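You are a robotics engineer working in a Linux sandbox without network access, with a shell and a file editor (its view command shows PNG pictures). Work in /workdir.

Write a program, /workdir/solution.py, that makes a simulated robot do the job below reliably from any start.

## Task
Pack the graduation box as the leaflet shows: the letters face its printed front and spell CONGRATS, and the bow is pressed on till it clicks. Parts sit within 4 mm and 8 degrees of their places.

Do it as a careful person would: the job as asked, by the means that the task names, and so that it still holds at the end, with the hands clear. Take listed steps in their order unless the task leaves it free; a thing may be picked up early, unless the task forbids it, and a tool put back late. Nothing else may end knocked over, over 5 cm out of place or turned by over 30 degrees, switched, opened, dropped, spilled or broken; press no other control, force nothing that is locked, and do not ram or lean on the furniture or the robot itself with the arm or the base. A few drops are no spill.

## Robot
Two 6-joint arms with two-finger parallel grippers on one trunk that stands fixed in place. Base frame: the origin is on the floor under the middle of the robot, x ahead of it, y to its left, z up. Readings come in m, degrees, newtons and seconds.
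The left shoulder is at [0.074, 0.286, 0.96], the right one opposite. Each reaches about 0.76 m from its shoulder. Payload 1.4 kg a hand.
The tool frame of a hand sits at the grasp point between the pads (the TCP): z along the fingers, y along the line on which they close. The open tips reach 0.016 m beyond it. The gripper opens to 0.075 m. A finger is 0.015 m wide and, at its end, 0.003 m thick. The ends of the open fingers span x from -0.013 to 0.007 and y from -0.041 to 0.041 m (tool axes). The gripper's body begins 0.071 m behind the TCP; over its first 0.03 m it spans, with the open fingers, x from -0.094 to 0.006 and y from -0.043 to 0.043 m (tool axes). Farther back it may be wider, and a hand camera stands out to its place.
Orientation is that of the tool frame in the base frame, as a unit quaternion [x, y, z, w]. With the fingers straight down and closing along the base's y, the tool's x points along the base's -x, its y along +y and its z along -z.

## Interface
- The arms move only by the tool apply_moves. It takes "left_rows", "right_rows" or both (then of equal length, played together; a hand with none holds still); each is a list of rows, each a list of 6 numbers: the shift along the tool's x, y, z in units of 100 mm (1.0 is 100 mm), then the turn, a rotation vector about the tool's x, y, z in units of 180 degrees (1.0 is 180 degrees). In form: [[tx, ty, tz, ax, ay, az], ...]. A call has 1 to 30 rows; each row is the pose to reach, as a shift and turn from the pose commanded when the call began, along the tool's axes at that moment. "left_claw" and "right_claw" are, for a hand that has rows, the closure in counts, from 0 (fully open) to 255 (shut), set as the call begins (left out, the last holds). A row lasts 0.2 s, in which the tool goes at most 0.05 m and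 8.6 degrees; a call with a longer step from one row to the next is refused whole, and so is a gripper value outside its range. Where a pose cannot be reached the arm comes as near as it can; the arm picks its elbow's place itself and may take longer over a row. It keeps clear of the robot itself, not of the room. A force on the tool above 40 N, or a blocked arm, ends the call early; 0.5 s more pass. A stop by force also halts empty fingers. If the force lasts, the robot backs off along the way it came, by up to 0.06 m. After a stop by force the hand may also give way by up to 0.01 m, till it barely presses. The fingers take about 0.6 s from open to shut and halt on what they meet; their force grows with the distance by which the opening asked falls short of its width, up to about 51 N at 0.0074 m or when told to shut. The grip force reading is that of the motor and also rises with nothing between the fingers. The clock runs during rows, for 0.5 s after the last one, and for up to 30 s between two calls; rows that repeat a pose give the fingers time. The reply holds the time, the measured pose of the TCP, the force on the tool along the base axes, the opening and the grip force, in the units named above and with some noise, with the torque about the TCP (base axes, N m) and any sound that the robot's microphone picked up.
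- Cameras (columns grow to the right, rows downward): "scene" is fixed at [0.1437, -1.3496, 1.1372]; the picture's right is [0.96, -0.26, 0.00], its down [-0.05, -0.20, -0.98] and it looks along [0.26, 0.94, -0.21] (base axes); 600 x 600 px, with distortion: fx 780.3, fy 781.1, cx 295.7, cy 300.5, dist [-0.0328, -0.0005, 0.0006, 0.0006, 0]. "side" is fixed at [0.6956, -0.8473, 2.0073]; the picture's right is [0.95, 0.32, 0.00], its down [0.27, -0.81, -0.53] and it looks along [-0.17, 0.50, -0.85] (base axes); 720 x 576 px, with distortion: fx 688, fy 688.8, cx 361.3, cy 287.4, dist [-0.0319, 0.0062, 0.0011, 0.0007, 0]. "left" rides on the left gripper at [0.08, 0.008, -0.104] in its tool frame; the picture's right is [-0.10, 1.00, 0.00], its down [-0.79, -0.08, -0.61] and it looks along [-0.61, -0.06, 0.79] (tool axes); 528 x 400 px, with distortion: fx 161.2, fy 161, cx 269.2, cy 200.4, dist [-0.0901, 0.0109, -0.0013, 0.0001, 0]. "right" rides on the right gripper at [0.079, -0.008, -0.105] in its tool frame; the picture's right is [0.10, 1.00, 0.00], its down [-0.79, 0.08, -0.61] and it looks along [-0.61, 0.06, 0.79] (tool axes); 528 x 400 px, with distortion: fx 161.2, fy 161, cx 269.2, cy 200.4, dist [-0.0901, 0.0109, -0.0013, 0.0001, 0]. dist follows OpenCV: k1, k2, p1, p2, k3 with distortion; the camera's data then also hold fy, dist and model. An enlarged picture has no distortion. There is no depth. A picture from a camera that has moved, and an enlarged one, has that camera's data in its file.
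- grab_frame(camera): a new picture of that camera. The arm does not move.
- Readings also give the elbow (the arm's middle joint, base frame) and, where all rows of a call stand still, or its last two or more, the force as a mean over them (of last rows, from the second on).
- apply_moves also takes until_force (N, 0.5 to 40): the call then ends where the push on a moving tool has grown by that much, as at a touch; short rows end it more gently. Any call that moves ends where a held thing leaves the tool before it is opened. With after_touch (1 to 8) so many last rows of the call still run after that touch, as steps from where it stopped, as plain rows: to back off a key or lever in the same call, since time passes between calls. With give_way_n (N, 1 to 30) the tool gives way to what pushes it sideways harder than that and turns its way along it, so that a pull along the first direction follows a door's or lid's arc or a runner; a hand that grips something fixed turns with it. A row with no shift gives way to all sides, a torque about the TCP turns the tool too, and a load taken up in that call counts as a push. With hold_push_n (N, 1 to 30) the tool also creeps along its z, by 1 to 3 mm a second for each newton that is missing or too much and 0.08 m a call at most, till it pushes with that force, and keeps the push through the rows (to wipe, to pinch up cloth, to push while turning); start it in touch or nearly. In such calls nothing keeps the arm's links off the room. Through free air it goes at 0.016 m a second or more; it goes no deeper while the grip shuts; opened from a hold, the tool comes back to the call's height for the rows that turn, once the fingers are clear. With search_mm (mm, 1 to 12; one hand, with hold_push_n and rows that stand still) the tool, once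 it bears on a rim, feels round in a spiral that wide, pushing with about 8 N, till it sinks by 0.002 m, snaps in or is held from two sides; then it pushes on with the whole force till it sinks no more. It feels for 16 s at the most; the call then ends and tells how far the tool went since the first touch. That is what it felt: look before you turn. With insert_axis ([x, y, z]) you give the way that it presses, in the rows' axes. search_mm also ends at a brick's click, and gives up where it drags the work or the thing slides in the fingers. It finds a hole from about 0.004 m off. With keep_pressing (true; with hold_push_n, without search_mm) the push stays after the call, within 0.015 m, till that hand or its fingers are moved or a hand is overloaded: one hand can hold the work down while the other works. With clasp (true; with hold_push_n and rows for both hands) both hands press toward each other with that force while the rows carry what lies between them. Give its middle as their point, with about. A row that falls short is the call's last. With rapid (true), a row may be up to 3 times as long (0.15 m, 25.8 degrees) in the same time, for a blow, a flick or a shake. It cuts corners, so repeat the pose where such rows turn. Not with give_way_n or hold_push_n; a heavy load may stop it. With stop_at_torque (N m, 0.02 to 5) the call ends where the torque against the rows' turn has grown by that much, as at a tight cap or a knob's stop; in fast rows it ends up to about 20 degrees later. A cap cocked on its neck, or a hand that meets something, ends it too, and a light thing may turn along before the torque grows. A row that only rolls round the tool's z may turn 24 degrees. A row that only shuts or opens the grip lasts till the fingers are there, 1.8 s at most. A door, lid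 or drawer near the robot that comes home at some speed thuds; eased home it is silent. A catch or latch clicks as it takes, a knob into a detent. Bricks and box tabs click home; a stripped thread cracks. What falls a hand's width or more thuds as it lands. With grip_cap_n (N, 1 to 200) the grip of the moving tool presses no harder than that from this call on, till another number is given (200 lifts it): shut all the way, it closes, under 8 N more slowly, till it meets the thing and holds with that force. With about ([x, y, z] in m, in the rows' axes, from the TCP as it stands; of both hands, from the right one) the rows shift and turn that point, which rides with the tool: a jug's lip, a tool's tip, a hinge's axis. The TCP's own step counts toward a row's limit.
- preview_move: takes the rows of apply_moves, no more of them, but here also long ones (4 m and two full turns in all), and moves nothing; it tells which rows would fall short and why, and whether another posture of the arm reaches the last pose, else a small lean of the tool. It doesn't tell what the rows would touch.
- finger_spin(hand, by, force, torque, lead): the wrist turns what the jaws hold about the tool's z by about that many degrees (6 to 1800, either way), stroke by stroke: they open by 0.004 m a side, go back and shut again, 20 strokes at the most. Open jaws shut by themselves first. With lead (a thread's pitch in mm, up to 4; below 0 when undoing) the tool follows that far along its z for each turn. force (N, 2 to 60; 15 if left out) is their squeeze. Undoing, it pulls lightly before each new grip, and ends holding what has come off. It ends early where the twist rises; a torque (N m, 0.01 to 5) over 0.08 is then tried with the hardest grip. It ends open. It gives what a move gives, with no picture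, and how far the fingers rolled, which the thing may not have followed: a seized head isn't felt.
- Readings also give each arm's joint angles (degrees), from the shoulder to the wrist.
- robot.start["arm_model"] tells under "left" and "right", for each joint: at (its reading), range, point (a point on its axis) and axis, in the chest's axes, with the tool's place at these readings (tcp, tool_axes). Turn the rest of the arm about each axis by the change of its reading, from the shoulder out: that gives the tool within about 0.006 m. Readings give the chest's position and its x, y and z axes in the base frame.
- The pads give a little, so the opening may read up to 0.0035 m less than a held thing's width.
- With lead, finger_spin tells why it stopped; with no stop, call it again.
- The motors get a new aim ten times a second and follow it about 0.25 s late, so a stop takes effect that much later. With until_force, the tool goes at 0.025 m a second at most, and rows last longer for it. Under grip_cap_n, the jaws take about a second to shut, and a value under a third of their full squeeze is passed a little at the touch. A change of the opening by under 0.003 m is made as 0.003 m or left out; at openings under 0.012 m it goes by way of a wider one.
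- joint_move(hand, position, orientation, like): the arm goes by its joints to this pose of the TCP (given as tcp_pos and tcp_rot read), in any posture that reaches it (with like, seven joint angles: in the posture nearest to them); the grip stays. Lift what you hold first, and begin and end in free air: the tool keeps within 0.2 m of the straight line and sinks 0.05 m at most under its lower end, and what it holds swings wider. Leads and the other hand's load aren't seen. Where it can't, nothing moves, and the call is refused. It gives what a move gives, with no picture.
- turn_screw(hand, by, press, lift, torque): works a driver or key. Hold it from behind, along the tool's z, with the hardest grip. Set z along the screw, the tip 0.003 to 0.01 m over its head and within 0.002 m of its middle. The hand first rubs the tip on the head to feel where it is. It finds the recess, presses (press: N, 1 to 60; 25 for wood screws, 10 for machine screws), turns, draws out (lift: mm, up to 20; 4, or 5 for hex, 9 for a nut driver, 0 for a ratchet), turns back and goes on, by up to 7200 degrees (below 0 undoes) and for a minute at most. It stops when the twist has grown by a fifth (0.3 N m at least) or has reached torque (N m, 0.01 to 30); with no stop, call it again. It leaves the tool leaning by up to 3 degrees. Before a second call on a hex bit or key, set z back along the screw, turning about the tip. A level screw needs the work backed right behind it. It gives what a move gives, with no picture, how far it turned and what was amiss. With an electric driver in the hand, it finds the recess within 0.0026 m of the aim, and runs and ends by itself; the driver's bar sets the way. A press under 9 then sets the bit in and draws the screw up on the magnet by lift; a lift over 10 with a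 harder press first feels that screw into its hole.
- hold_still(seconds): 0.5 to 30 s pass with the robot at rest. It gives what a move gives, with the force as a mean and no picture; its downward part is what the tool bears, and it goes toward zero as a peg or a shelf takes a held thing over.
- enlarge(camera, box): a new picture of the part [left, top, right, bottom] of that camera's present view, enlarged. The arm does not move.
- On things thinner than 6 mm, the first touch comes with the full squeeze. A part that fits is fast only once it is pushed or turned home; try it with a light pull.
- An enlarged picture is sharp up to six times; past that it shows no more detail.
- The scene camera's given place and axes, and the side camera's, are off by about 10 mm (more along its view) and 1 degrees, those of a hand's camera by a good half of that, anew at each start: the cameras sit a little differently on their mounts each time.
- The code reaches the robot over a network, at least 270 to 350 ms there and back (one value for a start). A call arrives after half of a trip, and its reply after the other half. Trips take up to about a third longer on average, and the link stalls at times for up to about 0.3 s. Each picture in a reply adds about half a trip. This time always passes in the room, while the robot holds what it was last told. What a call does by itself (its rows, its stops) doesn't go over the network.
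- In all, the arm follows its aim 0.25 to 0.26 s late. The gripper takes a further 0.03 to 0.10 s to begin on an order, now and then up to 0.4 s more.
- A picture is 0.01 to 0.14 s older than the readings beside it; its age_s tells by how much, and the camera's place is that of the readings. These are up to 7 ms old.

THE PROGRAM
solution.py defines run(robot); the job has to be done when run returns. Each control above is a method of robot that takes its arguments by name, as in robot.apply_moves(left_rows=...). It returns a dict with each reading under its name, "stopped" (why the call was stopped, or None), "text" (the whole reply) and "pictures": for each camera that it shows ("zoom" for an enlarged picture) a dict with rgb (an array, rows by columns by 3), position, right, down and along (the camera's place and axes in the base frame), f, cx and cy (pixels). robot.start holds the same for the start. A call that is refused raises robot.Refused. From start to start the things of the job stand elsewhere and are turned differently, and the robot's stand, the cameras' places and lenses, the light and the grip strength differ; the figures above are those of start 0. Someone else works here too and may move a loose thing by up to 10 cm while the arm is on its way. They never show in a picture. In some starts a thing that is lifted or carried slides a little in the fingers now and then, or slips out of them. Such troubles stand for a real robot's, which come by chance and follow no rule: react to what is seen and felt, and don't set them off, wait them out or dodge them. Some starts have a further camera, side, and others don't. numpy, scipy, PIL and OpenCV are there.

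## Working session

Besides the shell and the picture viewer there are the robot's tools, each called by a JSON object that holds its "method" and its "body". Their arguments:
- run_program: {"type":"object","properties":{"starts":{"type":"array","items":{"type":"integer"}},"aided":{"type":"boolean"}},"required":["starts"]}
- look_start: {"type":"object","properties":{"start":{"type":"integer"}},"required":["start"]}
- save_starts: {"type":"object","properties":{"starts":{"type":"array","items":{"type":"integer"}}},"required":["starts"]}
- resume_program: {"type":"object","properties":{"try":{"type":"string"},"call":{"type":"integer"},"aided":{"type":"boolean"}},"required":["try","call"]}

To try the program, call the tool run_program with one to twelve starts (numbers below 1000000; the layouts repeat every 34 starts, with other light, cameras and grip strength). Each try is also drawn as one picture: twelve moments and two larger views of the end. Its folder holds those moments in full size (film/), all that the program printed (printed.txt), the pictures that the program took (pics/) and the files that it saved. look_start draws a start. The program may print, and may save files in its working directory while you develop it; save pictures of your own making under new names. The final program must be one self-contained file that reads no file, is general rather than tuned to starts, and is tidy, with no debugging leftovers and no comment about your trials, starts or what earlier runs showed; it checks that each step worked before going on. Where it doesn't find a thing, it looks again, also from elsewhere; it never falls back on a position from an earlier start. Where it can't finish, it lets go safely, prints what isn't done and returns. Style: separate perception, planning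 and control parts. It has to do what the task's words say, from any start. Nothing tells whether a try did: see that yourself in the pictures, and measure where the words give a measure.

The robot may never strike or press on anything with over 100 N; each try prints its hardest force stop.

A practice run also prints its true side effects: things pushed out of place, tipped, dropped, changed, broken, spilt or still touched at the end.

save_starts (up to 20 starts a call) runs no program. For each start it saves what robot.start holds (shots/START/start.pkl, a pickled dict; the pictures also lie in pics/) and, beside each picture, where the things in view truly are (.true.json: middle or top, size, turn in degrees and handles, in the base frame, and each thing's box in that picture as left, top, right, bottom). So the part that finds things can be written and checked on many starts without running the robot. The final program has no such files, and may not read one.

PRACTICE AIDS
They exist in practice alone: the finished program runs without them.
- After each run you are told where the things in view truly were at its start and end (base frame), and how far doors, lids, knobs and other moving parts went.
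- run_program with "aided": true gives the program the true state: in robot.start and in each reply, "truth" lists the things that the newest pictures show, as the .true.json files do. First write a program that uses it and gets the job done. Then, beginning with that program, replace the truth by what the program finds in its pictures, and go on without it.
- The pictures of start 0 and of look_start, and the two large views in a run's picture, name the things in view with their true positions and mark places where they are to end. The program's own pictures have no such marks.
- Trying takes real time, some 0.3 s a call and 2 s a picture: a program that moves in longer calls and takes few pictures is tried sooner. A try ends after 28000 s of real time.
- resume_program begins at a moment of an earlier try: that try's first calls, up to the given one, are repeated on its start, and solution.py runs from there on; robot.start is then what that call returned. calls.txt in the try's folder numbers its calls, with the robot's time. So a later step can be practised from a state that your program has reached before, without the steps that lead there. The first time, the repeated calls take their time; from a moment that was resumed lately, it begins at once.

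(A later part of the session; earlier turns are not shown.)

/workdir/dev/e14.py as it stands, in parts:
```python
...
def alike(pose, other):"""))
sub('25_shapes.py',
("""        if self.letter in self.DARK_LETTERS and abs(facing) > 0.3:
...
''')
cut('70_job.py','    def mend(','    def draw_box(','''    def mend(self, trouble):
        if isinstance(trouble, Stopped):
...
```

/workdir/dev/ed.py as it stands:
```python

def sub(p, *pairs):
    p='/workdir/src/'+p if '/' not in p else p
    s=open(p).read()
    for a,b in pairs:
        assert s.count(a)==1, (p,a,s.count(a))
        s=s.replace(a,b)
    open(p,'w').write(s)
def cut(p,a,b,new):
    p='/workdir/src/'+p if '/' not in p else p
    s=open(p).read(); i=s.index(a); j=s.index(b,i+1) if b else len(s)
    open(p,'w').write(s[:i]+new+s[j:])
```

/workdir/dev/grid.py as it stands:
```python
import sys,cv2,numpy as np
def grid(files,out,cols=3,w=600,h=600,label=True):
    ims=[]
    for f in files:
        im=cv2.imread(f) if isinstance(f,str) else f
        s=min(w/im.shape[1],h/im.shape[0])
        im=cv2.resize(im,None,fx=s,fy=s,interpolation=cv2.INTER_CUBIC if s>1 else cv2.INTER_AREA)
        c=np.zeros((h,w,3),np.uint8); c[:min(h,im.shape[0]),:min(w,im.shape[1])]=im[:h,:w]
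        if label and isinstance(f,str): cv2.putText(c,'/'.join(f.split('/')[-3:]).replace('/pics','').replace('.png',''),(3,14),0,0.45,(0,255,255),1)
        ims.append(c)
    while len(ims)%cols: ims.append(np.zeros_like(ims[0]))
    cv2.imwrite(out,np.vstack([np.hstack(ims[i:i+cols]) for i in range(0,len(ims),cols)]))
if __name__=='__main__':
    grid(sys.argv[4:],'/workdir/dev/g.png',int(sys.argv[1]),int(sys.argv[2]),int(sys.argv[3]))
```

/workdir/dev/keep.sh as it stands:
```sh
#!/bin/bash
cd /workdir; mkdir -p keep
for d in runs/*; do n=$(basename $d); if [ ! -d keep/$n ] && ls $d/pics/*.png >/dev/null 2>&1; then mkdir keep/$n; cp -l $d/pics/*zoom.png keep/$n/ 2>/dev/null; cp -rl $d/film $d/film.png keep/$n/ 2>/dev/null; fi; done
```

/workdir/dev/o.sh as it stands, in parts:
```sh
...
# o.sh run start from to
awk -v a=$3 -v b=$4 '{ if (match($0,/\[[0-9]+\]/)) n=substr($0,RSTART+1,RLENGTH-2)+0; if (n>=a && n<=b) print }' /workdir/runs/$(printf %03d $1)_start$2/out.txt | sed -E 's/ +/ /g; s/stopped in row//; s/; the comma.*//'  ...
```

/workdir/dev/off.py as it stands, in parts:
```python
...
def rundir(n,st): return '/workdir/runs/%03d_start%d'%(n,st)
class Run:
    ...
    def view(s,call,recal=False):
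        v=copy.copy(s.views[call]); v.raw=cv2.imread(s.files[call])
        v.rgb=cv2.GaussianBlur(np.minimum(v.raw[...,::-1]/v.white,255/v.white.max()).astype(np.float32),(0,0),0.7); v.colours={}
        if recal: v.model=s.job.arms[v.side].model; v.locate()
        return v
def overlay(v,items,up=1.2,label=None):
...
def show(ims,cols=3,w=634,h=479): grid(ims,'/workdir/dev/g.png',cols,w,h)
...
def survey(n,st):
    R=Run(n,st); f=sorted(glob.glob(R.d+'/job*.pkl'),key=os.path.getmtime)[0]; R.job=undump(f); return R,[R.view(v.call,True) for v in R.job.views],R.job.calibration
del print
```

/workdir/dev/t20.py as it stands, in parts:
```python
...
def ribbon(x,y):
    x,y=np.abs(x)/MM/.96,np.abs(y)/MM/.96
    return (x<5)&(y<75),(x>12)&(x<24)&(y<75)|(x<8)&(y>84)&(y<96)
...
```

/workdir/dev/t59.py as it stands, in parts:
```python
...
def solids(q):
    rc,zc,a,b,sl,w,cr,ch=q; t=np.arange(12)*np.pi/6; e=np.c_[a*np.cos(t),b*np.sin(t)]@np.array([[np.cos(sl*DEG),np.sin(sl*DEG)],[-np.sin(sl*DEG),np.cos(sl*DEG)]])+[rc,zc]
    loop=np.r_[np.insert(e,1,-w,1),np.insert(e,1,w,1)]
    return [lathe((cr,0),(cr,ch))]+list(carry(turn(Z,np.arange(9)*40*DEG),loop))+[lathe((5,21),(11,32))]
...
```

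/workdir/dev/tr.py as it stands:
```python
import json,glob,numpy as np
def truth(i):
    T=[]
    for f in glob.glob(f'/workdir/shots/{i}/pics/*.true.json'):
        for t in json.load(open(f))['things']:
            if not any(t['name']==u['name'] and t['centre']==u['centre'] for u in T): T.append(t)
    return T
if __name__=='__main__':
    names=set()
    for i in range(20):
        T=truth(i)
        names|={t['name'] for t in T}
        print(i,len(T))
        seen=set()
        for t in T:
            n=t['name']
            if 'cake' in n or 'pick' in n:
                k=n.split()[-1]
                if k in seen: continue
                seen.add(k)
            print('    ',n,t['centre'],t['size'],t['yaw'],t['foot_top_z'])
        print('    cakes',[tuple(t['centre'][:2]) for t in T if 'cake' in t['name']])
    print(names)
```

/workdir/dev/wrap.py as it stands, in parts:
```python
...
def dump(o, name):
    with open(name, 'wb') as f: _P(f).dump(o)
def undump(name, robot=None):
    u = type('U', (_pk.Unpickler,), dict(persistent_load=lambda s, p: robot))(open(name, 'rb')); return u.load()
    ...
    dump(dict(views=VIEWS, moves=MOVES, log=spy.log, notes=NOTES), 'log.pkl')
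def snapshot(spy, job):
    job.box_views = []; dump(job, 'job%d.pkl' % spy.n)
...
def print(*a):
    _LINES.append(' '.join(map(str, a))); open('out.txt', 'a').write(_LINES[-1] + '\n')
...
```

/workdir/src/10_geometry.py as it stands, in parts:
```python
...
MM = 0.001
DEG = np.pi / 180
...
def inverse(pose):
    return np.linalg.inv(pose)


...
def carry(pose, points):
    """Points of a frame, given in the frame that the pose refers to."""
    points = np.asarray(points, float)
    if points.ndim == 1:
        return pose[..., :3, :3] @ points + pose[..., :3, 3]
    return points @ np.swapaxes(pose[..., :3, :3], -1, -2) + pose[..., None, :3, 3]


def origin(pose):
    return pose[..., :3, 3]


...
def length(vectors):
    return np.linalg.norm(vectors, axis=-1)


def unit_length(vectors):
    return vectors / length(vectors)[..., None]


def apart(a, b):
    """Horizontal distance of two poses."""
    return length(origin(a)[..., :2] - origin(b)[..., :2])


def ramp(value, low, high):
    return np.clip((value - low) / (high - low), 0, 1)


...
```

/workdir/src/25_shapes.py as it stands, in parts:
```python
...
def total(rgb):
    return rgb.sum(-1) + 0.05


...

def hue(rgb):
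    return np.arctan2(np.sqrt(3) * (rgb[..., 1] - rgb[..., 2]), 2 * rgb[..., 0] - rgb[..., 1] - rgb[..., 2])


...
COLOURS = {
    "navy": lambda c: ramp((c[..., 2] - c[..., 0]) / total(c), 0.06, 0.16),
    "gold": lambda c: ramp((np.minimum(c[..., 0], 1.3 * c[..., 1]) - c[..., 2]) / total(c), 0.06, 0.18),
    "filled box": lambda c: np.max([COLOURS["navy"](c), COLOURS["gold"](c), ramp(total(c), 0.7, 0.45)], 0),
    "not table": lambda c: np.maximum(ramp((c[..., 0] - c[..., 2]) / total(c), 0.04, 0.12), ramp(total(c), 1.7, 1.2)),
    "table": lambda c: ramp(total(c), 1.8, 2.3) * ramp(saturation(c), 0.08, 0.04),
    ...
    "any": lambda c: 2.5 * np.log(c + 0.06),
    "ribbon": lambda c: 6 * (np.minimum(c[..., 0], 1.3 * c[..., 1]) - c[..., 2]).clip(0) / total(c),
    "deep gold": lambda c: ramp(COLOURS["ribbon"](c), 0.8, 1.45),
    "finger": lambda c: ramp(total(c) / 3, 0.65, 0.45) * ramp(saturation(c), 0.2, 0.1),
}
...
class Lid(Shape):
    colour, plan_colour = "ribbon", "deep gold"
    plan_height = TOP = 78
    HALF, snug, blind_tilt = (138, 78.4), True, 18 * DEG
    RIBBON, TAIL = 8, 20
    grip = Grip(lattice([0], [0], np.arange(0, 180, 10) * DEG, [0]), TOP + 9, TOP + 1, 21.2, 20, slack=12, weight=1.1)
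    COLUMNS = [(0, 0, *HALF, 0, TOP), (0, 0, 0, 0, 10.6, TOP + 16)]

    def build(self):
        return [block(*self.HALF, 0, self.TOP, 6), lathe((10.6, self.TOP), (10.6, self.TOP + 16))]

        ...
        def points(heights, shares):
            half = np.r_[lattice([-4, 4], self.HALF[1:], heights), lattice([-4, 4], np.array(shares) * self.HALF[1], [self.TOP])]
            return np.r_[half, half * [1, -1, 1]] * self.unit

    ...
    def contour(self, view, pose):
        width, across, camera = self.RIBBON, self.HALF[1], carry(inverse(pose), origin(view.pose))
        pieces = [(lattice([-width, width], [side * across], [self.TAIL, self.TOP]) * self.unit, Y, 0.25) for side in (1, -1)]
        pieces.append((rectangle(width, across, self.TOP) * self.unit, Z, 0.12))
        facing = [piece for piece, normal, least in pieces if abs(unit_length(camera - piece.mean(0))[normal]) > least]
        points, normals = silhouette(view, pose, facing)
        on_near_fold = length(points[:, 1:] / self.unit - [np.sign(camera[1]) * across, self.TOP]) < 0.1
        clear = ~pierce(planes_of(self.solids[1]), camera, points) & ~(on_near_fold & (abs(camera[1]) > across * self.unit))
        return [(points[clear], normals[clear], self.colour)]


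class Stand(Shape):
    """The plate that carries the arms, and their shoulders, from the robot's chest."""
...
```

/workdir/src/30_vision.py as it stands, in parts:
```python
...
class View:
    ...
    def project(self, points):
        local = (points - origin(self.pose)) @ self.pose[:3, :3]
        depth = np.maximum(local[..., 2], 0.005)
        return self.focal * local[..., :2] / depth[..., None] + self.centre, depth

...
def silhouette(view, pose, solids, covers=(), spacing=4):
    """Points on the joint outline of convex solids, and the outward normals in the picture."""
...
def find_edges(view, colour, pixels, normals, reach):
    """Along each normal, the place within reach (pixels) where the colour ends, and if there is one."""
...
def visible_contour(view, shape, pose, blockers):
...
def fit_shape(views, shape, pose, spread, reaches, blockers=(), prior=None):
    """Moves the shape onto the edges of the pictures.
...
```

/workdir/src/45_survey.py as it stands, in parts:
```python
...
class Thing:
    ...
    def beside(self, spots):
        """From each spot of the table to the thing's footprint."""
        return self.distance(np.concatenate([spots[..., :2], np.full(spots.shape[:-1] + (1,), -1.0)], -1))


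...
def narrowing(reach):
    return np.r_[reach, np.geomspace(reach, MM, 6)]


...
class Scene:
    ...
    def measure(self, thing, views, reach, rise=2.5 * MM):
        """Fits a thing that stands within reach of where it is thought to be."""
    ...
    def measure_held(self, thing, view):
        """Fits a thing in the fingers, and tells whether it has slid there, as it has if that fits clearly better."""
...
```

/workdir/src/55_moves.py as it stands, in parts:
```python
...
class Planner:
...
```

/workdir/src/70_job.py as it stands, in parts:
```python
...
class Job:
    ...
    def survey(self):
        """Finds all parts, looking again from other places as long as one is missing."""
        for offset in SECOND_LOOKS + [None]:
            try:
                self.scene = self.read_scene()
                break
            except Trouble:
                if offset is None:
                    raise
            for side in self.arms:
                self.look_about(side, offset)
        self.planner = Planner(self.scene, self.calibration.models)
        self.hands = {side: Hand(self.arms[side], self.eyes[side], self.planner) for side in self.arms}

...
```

View /workdir/dev/g.png

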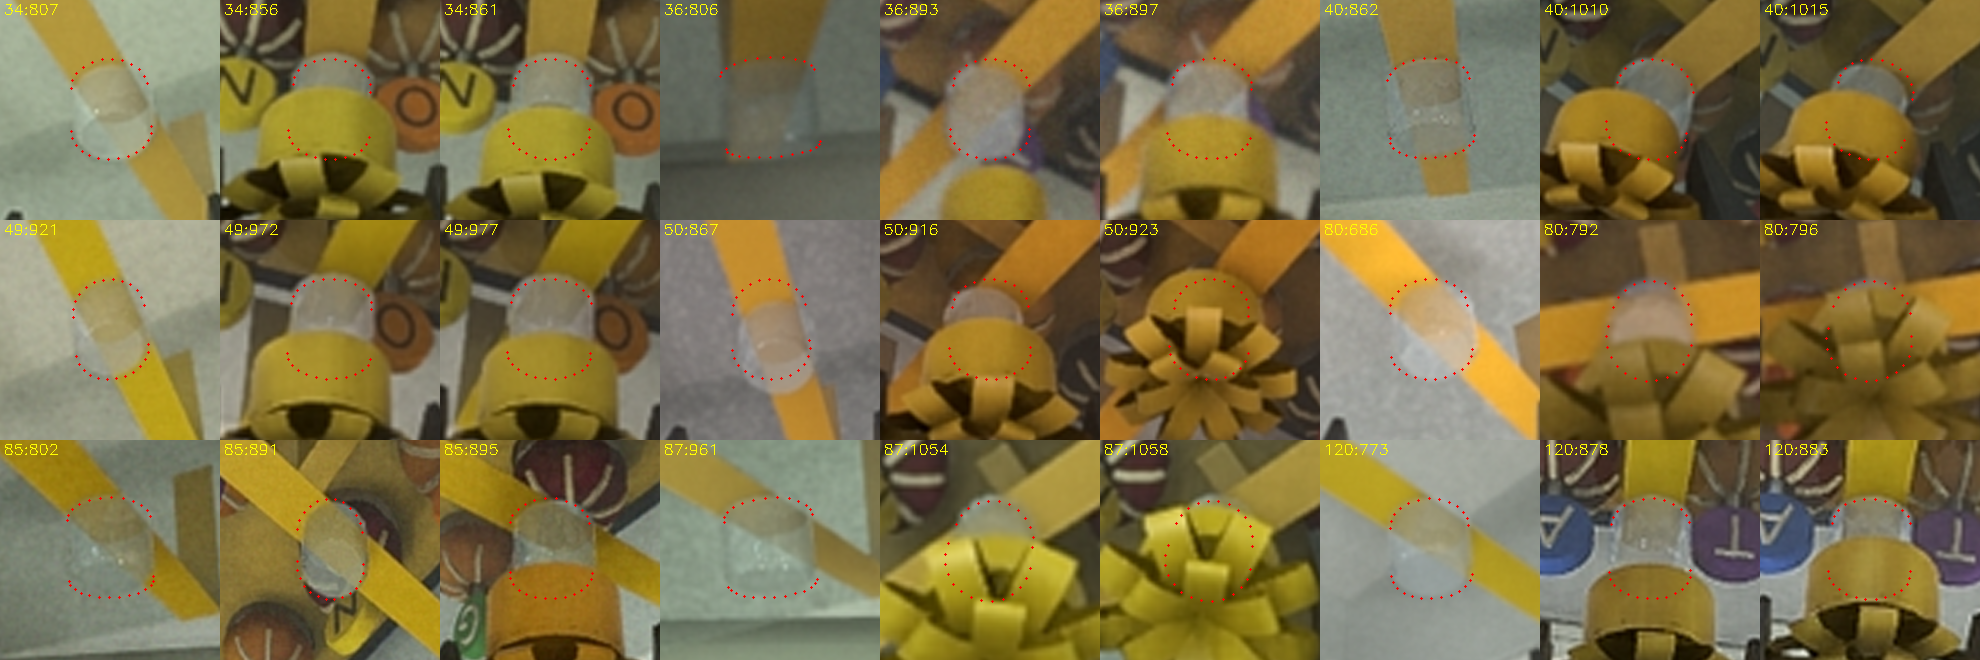

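```bash
cd /workdir/dev && ls ../keep | tr '\n' ' ' | cut -c1-1500; cat > t138.py <<'E'
# replay of lid fits with variants
from off import *
import pickle
def yel(c): return (np.minimum(c[..., 0], 1.3 * c[..., 1]) - c[..., 2]).clip(0)
COLOURS['r2']=lambda c: yel(c)*(5/total(c)+1.5)
COLOURS['r3']=lambda c: yel(c)*(4/total(c)+2.5)
COLOURS['r4']=lambda c: 2.0*np.log(yel(c)+0.15)
class Lid2(Lid):
    knob=True
    def contour(self, view, pose):
        out=Lid.contour(self,view,pose)
        if not self.knob: return out
        camera=carry(inverse(pose), origin(view.pose))
        knob, outward = silhouette(view, pose, self.solids[1:], spacing=2)
        behind = camera + (knob - camera) * ((self.TOP*self.unit - camera[2]) / (knob[:,2:] - camera[2]))
        on=np.all(np.abs(behind[:,:2])/self.unit<[0.8*self.RIBBON,self.HALF[1]],1)
        return out+[(knob[on],-outward[on],self.colour)]
V={'old':('ribbon',False),'k':('ribbon',True),'k2':('r2',True),'k3':('r3',True),'k4':('r4',True)}
if __name__=='__main__':
  res=[]
  for d in sorted(glob.glob('/workdir/keep/07[123]_*')):
    n,st=map(int,os.path.basename(d).split('_start'))
    if not os.path.exists(rundir(n,st)+'/log.pkl'): continue
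    R=Run(n,st)
    for x in R.notes:
        if 'calls' not in x or x['name']!='lid' or x['kind']!='locate': continue
        v=R.view(x['calls'][-1]); bl=[Thing('',s,p) for s,p in x['blockers']]; row=dict(id=(n,st,v.call),seated=any(isinstance(b.shape,Box) and apart(b.pose,x['before'])<0.03 for b in bl),before=x['before'])
        for k,(col,kn) in V.items():
            sh=Lid2(x['shape'].unit/MM); sh.colour=col; sh.knob=kn; r=8*MM
            row[k]=fit_shape([v],sh,x['before'],[r,r,2.5*MM,sh.wobble,sh.wobble,10*DEG],narrowing(r),[b for b in bl if b.beside(origin(x['before']))<0.26])
        res.append(row)
  dump(res,'t138.pkl')
  for seated in (False,True):
    rows=[r for r in res if r['seated']==seated and r['old'].points>=30]; print('seated',seated,len(rows))
    for k in V:
        t=np.array([r[k].trust for r in rows]); d=np.array([origin(inverse(r['k3'].pose)@r[k].pose) for r in rows])/MM
        print('%4s trust pct'%k,np.percentile(t,[0,2,5,10,25,50]),'<0.5:',(t<0.5).sum(),'diff to k3 95%',np.percentile(abs(d),95,axis=0),'max',abs(d).max(0))
    print([(r['id'],round(r['k3'].trust,2)) for r in rows if r['k3'].trust<0.65])
E
time python3 t138.py
```

```text
002_start0 026_start12 027_start12 028_start12 029_start12 030_start12 030_start2 031_start12 031_start2 032_start0 032_start46 033_start46 034_start46 035_start46 036_start46 037_start0 038_start0 038_start1 038_start3 038_start4 039_start3 040_start3 041_start37 042_start3 043_start1 043_start15 043_start4 043_start5 043_start6 043_start7 043_start8 043_start9 044_start1 044_start15 044_start3 044_start5 044_start6 044_start7 044_start8 044_start9 045_start3 046_start3 047_start3 048_start1 048_start10 048_start11 048_start14 048_start2 048_start3 048_start5 048_start8 049_start3 050_start2 050_start8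 051_start2 051_start8 052_start8 053_start8 054_start8 055_start2 055_start8 056_start10 057_start10 057_start8 058_start10 058_start8 059_start2 059_start8 060_start2 061_start2 061_start8 062_start12 062_start13 062_start16 062_start8 063_start0 063_start12 063_start14 063_start42 064_start14 064_start15 064_start2 064_start9 065_start14 066_start17 066_start18 066_start19 066_start9 068_start52 068_start53 069_start52 070_start53 071_start39 071_start41 071_start51 071_start86 072_start35 072_start37 072_start43 072_start45 072_start47 072_start48 072_start73 072_start76 073_start120 073_start34 073_start36 073_start38 073_start40 073_start44 073_start49 073_start50 073_start75 073_start80 073_start85 073_start87 final_073.py 
seated False 116
 old trust pct [0.    0.464 0.597 0.771 0.914 0.943] <0.5: 3 diff to k3 95% [0.804 3.354 2.043] max [15.208  5.785  3.148]
   k trust pct [0.    0.444 0.802 0.895 0.935 0.965] <0.5: 4 diff to k3 95% [0.111 0.127 0.213] max [6.437 4.955 0.835]
  k2 trust pct [0.    0.697 0.842 0.914 0.938 0.967] <0.5: 2 diff to k3 95% [0.061 0.084 0.181] max [0.632 0.34  0.437]
  k3 trust pct [0.    0.732 0.854 0.914 0.938 0.967] <0.5: 2 diff to k3 95% [0. 0. 0.] max [0. 0. 0.]
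  k4 trust pct [0.    0.813 0.894 0.914 0.943 0.97 ] <0.5: 2 diff to k3 95% [0.13  0.12  0.277] max [0.796 1.183 3.19 ]
[((71, 51, 958), np.float64(0.04)), ((73, 49, 914), np.float64(0.0))]
seated True 99
 old trust pct [0.422 0.431 0.466 0.598 0.696 0.831] <0.5: 7 diff to k3 95% [1.432 4.399 3.348] max [1.674 6.765 5.685]
   k trust pct [0.483 0.567 0.599 0.671 0.785 0.867] <0.5: 1 diff to k3 95% [0.226 0.254 0.882] max [1.161 1.88  4.322]
  k2 trust pct [0.775 0.818 0.826 0.859 0.891 0.932] <0.5: 0 diff to k3 95% [0.086 0.129 0.433] max [0.185 0.276 0.716]
  k3 trust pct [0.7   0.838 0.849 0.869 0.903 0.942] <0.5: 0 diff to k3 95% [0. 0. 0.] max [0. 0. 0.]
  k4 trust pct [0.644 0.825 0.858 0.875 0.912 0.942] <0.5: 0 diff to k3 95% [0.177 0.267 0.476] max [0.389 2.661 1.531]
[]
real	0m40.171s
user	0m39.887s
sys	0m0.290s
```

```bash
cd /workdir/dev && python3 - <<'E'
from ed import *
sub('25_shapes.py',
('''def hue(rgb):''','''def yellowness(rgb):
    return np.maximum(np.minimum(rgb[..., 0], 1.3 * rgb[..., 1]) - rgb[..., 2], 0)


def hue(rgb):'''),
('''ramp((np.minimum(c[..., 0], 1.3 * c[..., 1]) - c[..., 2]) / total(c), 0.06, 0.18),
''','''ramp(yellowness(c) / total(c), 0.06, 0.18),
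    "deep gold": lambda c: ramp(yellowness(c) / total(c), 0.133, 0.242),
'''),
('''    "ribbon": lambda c: 6 * (np.minimum(c[..., 0], 1.3 * c[..., 1]) - c[..., 2]).clip(0) / total(c),
    "deep gold": lambda c: ramp(COLOURS["ribbon"](c), 0.8, 1.45),
''','''    "ribbon": lambda c: yellowness(c) * (4 / total(c) + 2.2),
'''),
('''        return [(points[clear], normals[clear], self.colour)]


class Stand''','''        # The clear knob shows only where the ribbon is behind it.
        knob, outward = silhouette(view, pose, self.solids[1:], spacing=2)
        behind = camera + (knob - camera) * (self.TOP * self.unit - camera[2]) / (knob[:, 2:] - camera[2])
        shows = np.all(np.abs(behind[:, :2]) / self.unit < [0.8 * width, across], 1)
        return [(points[clear], normals[clear], self.colour), (knob[shows], -outward[shows], self.colour)]


class Stand'''),
('''    colour, plan_colour = "ribbon", "deep gold"
''','''    """Of clear plastic; it is known by its ribbon."""

    colour, plan_colour, least_score = "ribbon", "deep gold", 0.5
'''))
E
cat > t139.py <<'E'
# replay of lid hold / again fits with the present source
from off import *
rows=[]
for d in sorted(glob.glob('/workdir/keep/07[123]_*')+glob.glob('/workdir/keep/06[3-6]_*')):
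    n,st=map(int,os.path.basename(d).split('_start'))
    if not os.path.exists(rundir(n,st)+'/log.pkl'): continue
    R=Run(n,st)
    for x in R.notes or []:
        if 'calls' not in x or x['name']!='lid' or x['kind'] not in ('hold','again'): continue
        v=R.view(x['calls'][-1]); bl=[Thing('',s,p) for s,p in x['blockers']]; sh=Lid(x['shape'].unit/MM)
        sc=object.__new__(Scene); t=Thing('lid',sh,x['before']); sc.things=bl+[t]
        if x['kind']=='hold': f,slid=sc.measure_held(t,v)
        else: f,slid=sc.measure(t,[v],14*MM),False
        k=[0,0,Lid.TOP*sh.unit]
        rows.append((x['kind'],(n,st,v.call),x['fit'].support,f.support,f.trust,slid,(carry(inverse(x['before'])@x['fit'].pose,k)-k)/MM,(carry(inverse(x['before'])@f.pose,k)-k)/MM,origin(inverse(x['fit'].pose)@f.pose)/MM))
H=[r for r in rows if r[0]=='hold']
print(len(H),'old sup',np.percentile([r[2] for r in H],[0,5,25,50]),'new',np.percentile([r[3] for r in H],[0,5,25,50]),'slid',[r[1] for r in H if r[5]])
print('knob shift from the grasp, old',np.percentile(np.abs([r[6] for r in H]),[50,95],axis=0),'new',np.percentile(np.abs([r[7] for r in H]),[50,95],axis=0),'foot diff',np.percentile(np.abs([r[8] for r in H]),[50,95,100],axis=0))
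print([(r[1],round(r[2],2),round(r[4],2)) for r in rows if r[0]=='again'].__repr__().replace('np.float64',''))
E
time python3 t139.py
```

```text
166 old sup [0.51  0.678 0.825 0.887] new [0.594 0.817 0.889 0.927] slid [(65, 14, 972), (65, 14, 983), (65, 14, 999), (72, 48, 856), (72, 48, 859)]
knob shift from the grasp, old [[0.344 0.353 0.59 ]
 [2.161 3.244 2.245]] new [[0.572 0.724 1.109]
 [2.268 3.918 2.768]] foot diff [[0.199 0.31  0.699]
 [1.466 2.912 3.095]
 [6.037 6.537 4.326]]
[((64, 14, 966), (0.98), (0.95)), ((64, 14, 980), (0.96), (0.95)), ((64, 14, 994), (0.98), (0.95)), ((64, 14, 1008), (0.95), (0.93)), ((64, 14, 1022), (0.96), (0.95)), ((64, 14, 1036), (0.96), (0.96)), ((64, 14, 1050), (0.96), (0.95)), ((64, 14, 1064), (0.95), (0.93)), ((64, 14, 1078), (0.96), (0.95)), ((66, 9, 1861), (0.96), (0.98)), ((66, 9, 1871), (0.94), (0.98)), ((66, 9, 1903), (0.22), (0.21)), ((66, 9, 1904), (0.43), (0.45)), ((66, 9, 1905), (0.17), (0.22)), ((66, 9, 1910), (0.2), (0.29)), ((66, 9, 1911), (0.67), (0.87)), ((71, 51, 963), (1.0), (0.99)), ((71, 51, 971), (0.96), (0.97)), ((72, 35, 861), (0.76), (0.92)), ((72, 45, 889), (0.2), (0.32)), ((72, 45, 890), (0.19), (0.17)), ((72, 45, 891), (0.22), (0.17)), ((72, 45, 895), (0.17), (0.17)), ((72, 45, 896), (0.38), (0.36)), ((72, 45, 897), (0.17), (0.22)), ((72, 45, 901), (0.49), (0.39)), ((72, 45, 902), (0.27), (0.29)), ((72, 45, 903), (0.94), (0.96)), ((72, 76, 872), (0.92), (0.97)), ((73, 36, 843), (0.98), (1.0)), ((73, 40, 961), (0.56), (0.91)), ((73, 40, 962), (0.33), (0.41)), ((73, 40, 963), (0.15), (0.09)), ((73, 40, 968), (0.75), (0.91)), ((73, 40, 981), (0.51), (0.89)), ((73, 40, 982), (0.12), (0.14)), ((73, 40, 983), (0.54), (0.93)), ((73, 40, 987), (0.65), (0.9)), ((73, 49, 918), (1.0), (1.0)), ((73, 85, 885), (0.96),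 (0.98))]
real	0m18.530s
user	0m18.006s
sys	0m0.311s
```

```bash
cd /workdir/dev && cat > t141.py <<'E'
# t141.py run:start:call ... lid fits with the present source
from off import *
ims=[]
for a in sys.argv[1:]:
    n,st,c=map(int,a.split(':')); R=Run(n,st); x=[x for x in R.notes if 'calls' in x and x['calls'][-1]==c][-1]
    v=R.view(c); bl=[Thing('',s,p) for s,p in x['blockers']]; sh=Lid(x['shape'].unit/MM)
    sc=object.__new__(Scene); t=Thing('lid',sh,x['before']); sc.things=bl+[t]
    f=sc.measure_held(t,v)[0] if x['kind']=='hold' else sc.measure(t,[v],8*MM); pose=f.pose; items=[]
    for p,nn,col in visible_contour(v,sh,pose,bl):
        px,d=v.project(carry(pose,p)); e,ok=find_edges(v,col,px,nn,max(2.5,MM*v.focal/d.mean())); ok&=length(e-px)<2*(0.35+v.focal/d*MM/6)
        items+=[(p[ok],pose,(0,255,0)),(p[~ok],pose,(0,0,255))]
    ims.append(overlay(v,items,1.2,a+' %.2f %.2f'%(f.support,f.weakest)))
show(ims,3)
E
python3 t141.py 72:48:845 72:48:847 72:48:851 72:48:856 72:48:866 73:40:941
```

```text
(no output)
```

View /workdir/dev/g.png

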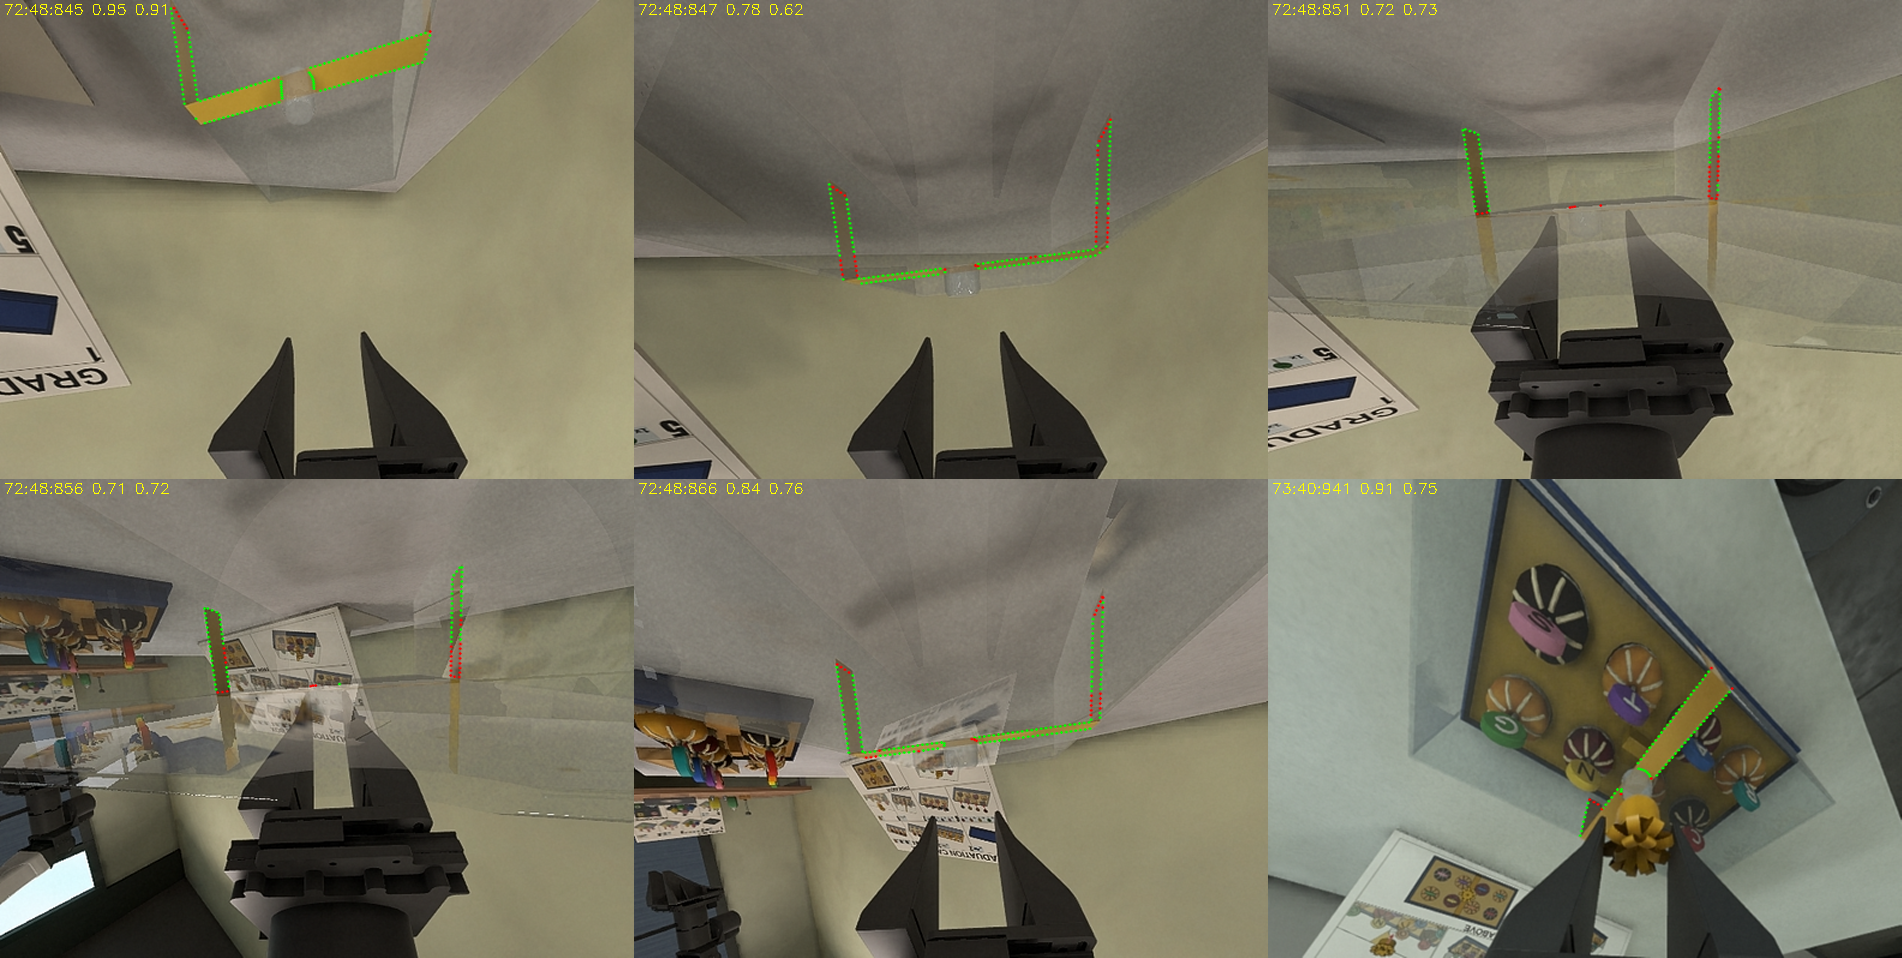

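```bash
cd /workdir/dev && python3 - <<'E'
from ed import *
sub('25_shapes.py',
('''        # The clear knob shows only where the ribbon is behind it.
        knob, outward = silhouette(view, pose, self.solids[1:], spacing=2)
        behind = camera + (knob - camera) * (self.TOP * self.unit - camera[2]) / (knob[:, 2:] - camera[2])
        shows = np.all(np.abs(behind[:, :2]) / self.unit < [0.8 * width, across], 1)
''','''        # The clear knob shows only from above, and only where the ribbon is behind it.
        knob, outward = silhouette(view, pose, self.solids[1:], spacing=2)
        rays = unit_length(camera - knob)
        behind = knob - rays * (knob[:, 2:] - self.TOP * self.unit) / np.maximum(rays[:, 2:], 0.3)
        shows = (rays[:, 2] > 0.3) & (np.abs(behind[:, 0]) < 0.8 * width * self.unit)
'''))
sub('70_job.py',
('''        self.planner = Planner(self.scene, self.calibration.models)
''','''        self.views, self.box_views = [], []
        self.planner = Planner(self.scene, self.calibration.models)
'''))
s=open('wrap.py').read()
s=s.replace("def snapshot(spy, job):","""_read = Job.read_scene
def _read2(self):
    self.survey_calls = [v.call for v in self.views]; return _read(self)
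Job.read_scene = _read2
def snapshot(spy, job):""",1); open('wrap.py','w').write(s)
s=open('off.py').read()
s=s.replace("R.job=undump(f); return R,[R.view(v.call,True) for v in R.job.views]","R.job=undump(f); return R,[R.view(c,True) for c in getattr(R.job,'survey_calls',None) or [v.call for v in R.job.views]]"); open('off.py','w').write(s)
E
python3 t139.py | head -6; for s in 36 49 50 87 120; do echo "# $s"; grep -E '^==|result.*False|LOST|stand ' ../runs/073_start$s/out.txt | grep -B1 -E 'False|LOST' | grep -v '^--' | sed -E 's/ +/ /g' | cut -c1-100; done; for s in 36 80 87; do echo "# $s"; grep -E 'stand ' ../runs/073_start$s/out.txt | sed -E 's/ +/ /g'; done
```

```text
166 old sup [0.51  0.678 0.825 0.887] new [0.619 0.842 0.904 0.935] slid [(65, 14, 972), (65, 14, 983), (65, 14, 999), (72, 48, 856), (72, 48, 859)]
knob shift from the grasp, old [[0.344 0.353 0.59 ]
 [2.161 3.244 2.245]] new [[0.511 0.707 1.   ]
 [2.268 3.918 2.515]] foot diff [[0.199 0.313 0.51 ]
 [1.5   2.555 2.729]
 [6.037 6.537 4.326]]
# 36
== box right tilt 24 cost 0.9 
[151] result insert -411.6 -69.5 -0.6 yaw -79.3 False
== lid left tilt 54 cost 9.0 lean 0 hand 54 -> table lean 0
[826] result lid 292.0 -85.1 -3.6 yaw -10.1 False
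== lid left tilt 16 cost 2.2 
[838] LOST lid
# 49
== box left tilt 20 cost 0.8 
[222] result insert 306.2 127.4 -0.2 yaw 61.5 False
== lid left tilt 24 cost 10.0 
[914] LOST lid
# 50
# 87
== insert right tilt 36 cost 3.9 
[172] LOST insert
== lemon cake left tilt 28 cost 1.7 
[302] LOST lemon cake
== pick C right tilt 28 cost 5.1 
[522] result pick C 177.5 4.2 -1.1 yaw -0.3 False
== pick O right tilt 28 cost 5.4 
[596] result pick O 117.8 0.9 -1.0 yaw -0.4 False
== pick R right tilt 20 cost 2.8 
[758] result pick R 181.2 -0.9 -1.0 yaw -0.4 False
== lid left tilt 48 cost 6.4 lean 0 hand 48 -> table lean 0
[981] result lid -360.4 44.5 -1.8 yaw 28.2 False
# 120
== lemon cake left tilt 20 cost 7.2 lean 0 hand -19 -> table lean 0
[357] result lemon cake 215.0 143.5 1.3 yaw 28.2 False
== lid left tilt 28 cost 12.4 
[821] result lid -6.6 1.8 4.2 yaw 0.3 False
# 36
[732] stand pick C 1.3 1.9 yaw 0.6 truth 1.2 1.7 tilt 3
[733] stand pick O 1.3 0.6 yaw -0.4 truth 1.0 0.6 tilt 0
[734] stand pick N 0.6 -0.8 yaw 0.4 truth -1.2 -0.2 tilt 0
[735] stand pick G 2.8 -2.0 yaw 0.2 truth 0.7 -0.6 tilt 5
[736] stand pick R -0.1 -0.9 yaw 0.4 truth 0.1 -0.5 tilt 4
[737] stand pick A 2.0 -1.1 yaw -0.0 truth 1.0 -0.7 tilt 3
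[738] stand pick T 2.9 -1.9 yaw 1.0 
[739] stand pick S 3.6 -1.1 yaw 0.2 
[794] stand pick C -0.5 1.6 yaw 0.6 truth 1.2 1.7 tilt 3
[795] stand pick O -0.3 0.5 yaw -0.4 truth 0.0 0.7 tilt 0
[796] stand pick N -0.8 -0.8 yaw -0.2 truth -1.2 -0.2 tilt 0
[797] stand pick G 1.0 -1.1 yaw 0.7 truth -0.1 0.5 tilt 5
[798] stand pick R -1.8 -1.4 yaw 0.1 truth 0.1 -0.5 tilt 4
[799] stand pick A 0.4 -1.4 yaw -0.4 truth 1.2 0.2 tilt 3
[800] stand pick T 1.3 -1.0 yaw -1.0 
[801] stand pick S 0.7 -0.7 yaw -1.1 
# 80
[671] stand pick C -1.9 -1.2 yaw -0.6 truth -0.4 -1.6 tilt 5
[672] stand pick O -0.7 0.1 yaw 0.5 truth 0.1 -1.3 tilt 0
[673] stand pick N 0.2 -2.1 yaw 0.1 truth 0.6 -3.1 tilt 5
[674] stand pick G -1.3 1.1 yaw 0.4 truth -1.0 0.1 tilt 0
[675] stand pick R -2.2 0.3 yaw -0.2 truth -1.0 0.8 tilt 3
[676] stand pick A -1.7 -1.4 yaw 0.9 truth -1.4 -2.0 tilt 0
[677] stand pick T -2.0 0.8 yaw 0.3 
[678] stand pick S -0.4 -1.3 yaw 0.7 
# 87
[919] stand pick C -0.8 -1.8 yaw -1.3 truth 0.7 -3.0 tilt 4
[920] stand pick O -2.8 -0.1 yaw 0.7 truth -1.7 -1.0 tilt 0
[921] stand pick N -2.1 -0.9 yaw -0.0 truth -1.1 -2.1 tilt 0
[922] stand pick G -1.1 2.1 yaw -0.4 truth -1.5 0.8 tilt 5
[923] stand pick R -2.6 -0.1 yaw 0.6 truth -0.5 -0.7 tilt 0
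[924] stand pick A -3.2 -1.4 yaw -0.5 truth -2.0 -1.7 tilt 0
[925] stand pick T -1.1 0.7 yaw 0.9 
[926] stand pick S -2.4 -1.4 yaw 2.3 
[949] stand pick C 1.0 -1.6 yaw -1.1 truth 0.7 -3.0 tilt 4
[950] stand pick O -0.9 -0.1 yaw -0.5 truth -1.7 -1.0 tilt 0
[951] stand pick N -0.5 -0.5 yaw -0.5 truth -1.1 -2.1 tilt 0
[952] stand pick G 0.2 2.2 yaw -0.6 truth -1.5 0.8 tilt 5
[953] stand pick R -0.9 0.2 yaw 0.8 truth -0.5 -0.7 tilt 0
[954] stand pick A 1.0 1.4 yaw 0.0 truth 1.1 0.2 tilt 1
[955] stand pick T 0.3 1.1 yaw 0.7 
[956] stand pick S 0.2 -0.8 yaw 2.2 
```

```bash
cd /workdir/dev && cat > t142.py <<'E'
import glob,re,numpy as np
np.set_printoptions(precision=1,suppress=True,linewidth=170)
A=[];F=[]
for f in sorted(glob.glob('/workdir/runs/07[123]_*/out.txt')):
    r=[(int(m[0]),m[1],*map(float,m[2:])) for m in re.findall(r'\[(\d+)\] stand +pick (\w) +(\S+) +(\S+) yaw \S+ truth +(\S+) +(\S+) tilt (\d+)',open(f).read())]
    for i in range(0,len(r),6):
        a=np.array([x[2:] for x in r[i:i+6]]); d=a[:,:2]-a[:,2:4]; A.append(d)
        print(f.split('/')[-2],r[i][0],'bias',d.mean(0),'truth mean',a[:,2:4].mean(0),'max meas %.1f true %.1f'%(np.hypot(*a[:,:2].T).max(),np.hypot(*a[:,2:4].T).max()),'tilt',a[:,4])
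    if r: F+=list(np.hypot(*a[:,2:4].T))
A=np.array(A); print('common',A.mean(1).mean(0),A.mean(1).std(0),'resid',(A-A.mean(1,keepdims=True)).std((0,1))); print(np.percentile(F,[50,90,95,99,100]),len(F))
E
python3 t142.py
```

```text
071_start41 932 bias [-0.7 -0. ] truth mean [ 0.7 -0.6] max meas 2.7 true 3.3 tilt [5. 5. 5. 0. 5. 1.]
071_start41 959 bias [-0.6 -0.1] truth mean [ 0.7 -1. ] max meas 2.9 true 3.3 tilt [5. 5. 5. 0. 5. 3.]
071_start51 918 bias [-0.4  0.2] truth mean [-1.2  0.2] max meas 3.7 true 3.3 tilt [5. 4. 0. 4. 5. 3.]
071_start51 948 bias [0.7 0.2] truth mean [-0.8 -0. ] max meas 2.7 true 2.8 tilt [5. 5. 0. 4. 4. 3.]
071_start86 818 bias [ 0.  -0.3] truth mean [0.7 0.4] max meas 2.2 true 1.9 tilt [0. 0. 5. 4. 4. 0.]
072_start35 749 bias [-0.5  0.5] truth mean [ 0.7 -1.2] max meas 2.4 true 3.3 tilt [4. 3. 0. 0. 4. 5.]
072_start35 776 bias [-0.5  0.4] truth mean [ 0.7 -1.2] max meas 2.5 true 3.3 tilt [4. 3. 0. 0. 4. 5.]
072_start37 800 bias [-0.9  0.8] truth mean [-0.5  0.1] max meas 3.1 true 1.7 tilt [5. 3. 0. 0. 0. 0.]
072_start37 830 bias [0.4 1.1] truth mean [-0.8 -0.6] max meas 1.8 true 2.6 tilt [0. 3. 0. 0. 0. 0.]
072_start43 921 bias [-0.4  1.2] truth mean [-0.2  0. ] max meas 3.6 true 2.0 tilt [5. 0. 0. 5. 5. 5.]
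072_start43 952 bias [0.8 1.2] truth mean [-0.5 -0.3] max meas 2.0 true 1.8 tilt [5. 0. 0. 5. 5. 5.]
072_start45 841 bias [-0.1  0.6] truth mean [-0.5  0. ] max meas 2.0 true 1.6 tilt [0. 0. 0. 0. 0. 5.]
072_start47 683 bias [-0.9  0.9] truth mean [0.4 1.3] max meas 3.8 true 3.2 tilt [0. 0. 5. 1. 0. 0.]
072_start47 710 bias [-0.7  0.4] truth mean [0.7 0.7] max meas 1.8 true 2.2 tilt [0. 0. 5. 2. 0. 0.]
072_start48 790 bias [-0.4  0.2] truth mean [-1.6 -0.7] max meas 3.1 true 3.1 tilt [0. 0. 0. 0. 0. 0.]
072_start48 817 bias [-0.3  0.2] truth mean [-1.7 -0.7] max meas 3.5 true 3.6 tilt [0. 0. 0. 0. 0. 3.]
072_start73 934 bias [-0.9  1.2] truth mean [-0.6 -0.5] max meas 3.6 true 2.2 tilt [0. 0. 0. 0. 0. 3.]
072_start73 980 bias [0.7 1.5] truth mean [-0.3 -0.6] max meas 1.9 true 2.1 tilt [0. 0. 0. 0. 0. 3.]
072_start76 791 bias [-0.6  1.3] truth mean [-0.5 -1.4] max meas 3.3 true 3.5 tilt [0. 2. 0. 0. 0. 3.]
072_start76 818 bias [-0.4  1.3] truth mean [-0.4 -1.1] max meas 1.9 true 1.6 tilt [0. 2. 0. 0. 0. 5.]
073_start120 731 bias [-0.1 -0.6] truth mean [ 0.9 -0.4] max meas 2.3 true 2.0 tilt [2. 5. 0. 0. 0. 0.]
073_start120 758 bias [-0.1 -0.6] truth mean [ 0.9 -0.4] max meas 2.2 true 2.0 tilt [2. 5. 0. 0. 0. 0.]
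073_start34 749 bias [-0.9  0.4] truth mean [1.6 0.4] max meas 3.1 true 3.3 tilt [0. 0. 3. 5. 0. 0.]
073_start34 792 bias [-1.   0.6] truth mean [1.5 0. ] max meas 2.1 true 3.3 tilt [0. 0. 3. 4. 0. 0.]
073_start36 732 bias [ 0.8 -0.4] truth mean [0.5 0. ] max meas 3.4 true 2.1 tilt [3. 0. 0. 5. 4. 3.]
073_start36 794 bias [-0.5 -0.8] truth mean [0.2 0.4] max meas 2.3 true 2.1 tilt [3. 0. 0. 5. 4. 3.]
073_start40 799 bias [-1.4  1.1] truth mean [ 0.  -0.4] max meas 4.4 true 3.9 tilt [0. 0. 0. 0. 5. 4.]
073_start40 847 bias [-1.5  1.2] truth mean [ 0.5 -0.7] max meas 1.9 true 2.2 tilt [0. 0. 0. 0. 5. 4.]
073_start49 874 bias [-0.3  1. ] truth mean [ 0.4 -0.2] max meas 2.2 true 2.5 tilt [5. 0. 0. 4. 0. 0.]
073_start49 901 bias [-0.2  1.1] truth mean [ 0.4 -0.2] max meas 2.4 true 2.5 tilt [5. 0. 0. 4. 0. 0.]
073_start50 772 bias [-1.   0.9] truth mean [-0.8 -0.2] max meas 3.8 true 3.1 tilt [5. 0. 0. 5. 4. 0.]
073_start50 836 bias [-1.   0.7] truth mean [0.  0.1] max meas 3.0 true 3.1 tilt [5. 0. 0. 5. 4. 0.]
073_start80 671 bias [-0.8  0.7] truth mean [-0.5 -1.2] max meas 2.2 true 3.2 tilt [5. 0. 5. 0. 3. 0.]
073_start85 787 bias [-0.7  0.6] truth mean [ 0.2 -0.5] max meas 1.3 true 1.0 tilt [5. 0. 0. 0. 0. 4.]
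073_start87 919 bias [-1.1  0.9] truth mean [-1.  -1.3] max meas 3.5 true 3.1 tilt [4. 0. 0. 5. 0. 0.]
073_start87 949 bias [0.5 1.2] truth mean [-0.5 -1. ] max meas 2.2 true 3.1 tilt [4. 0. 0. 5. 0. 1.]
common [-0.4  0.6] [0.6 0.6] resid [0.6 0.5]
[1.3 2.6 3.1 3.3 3.6] 120
```

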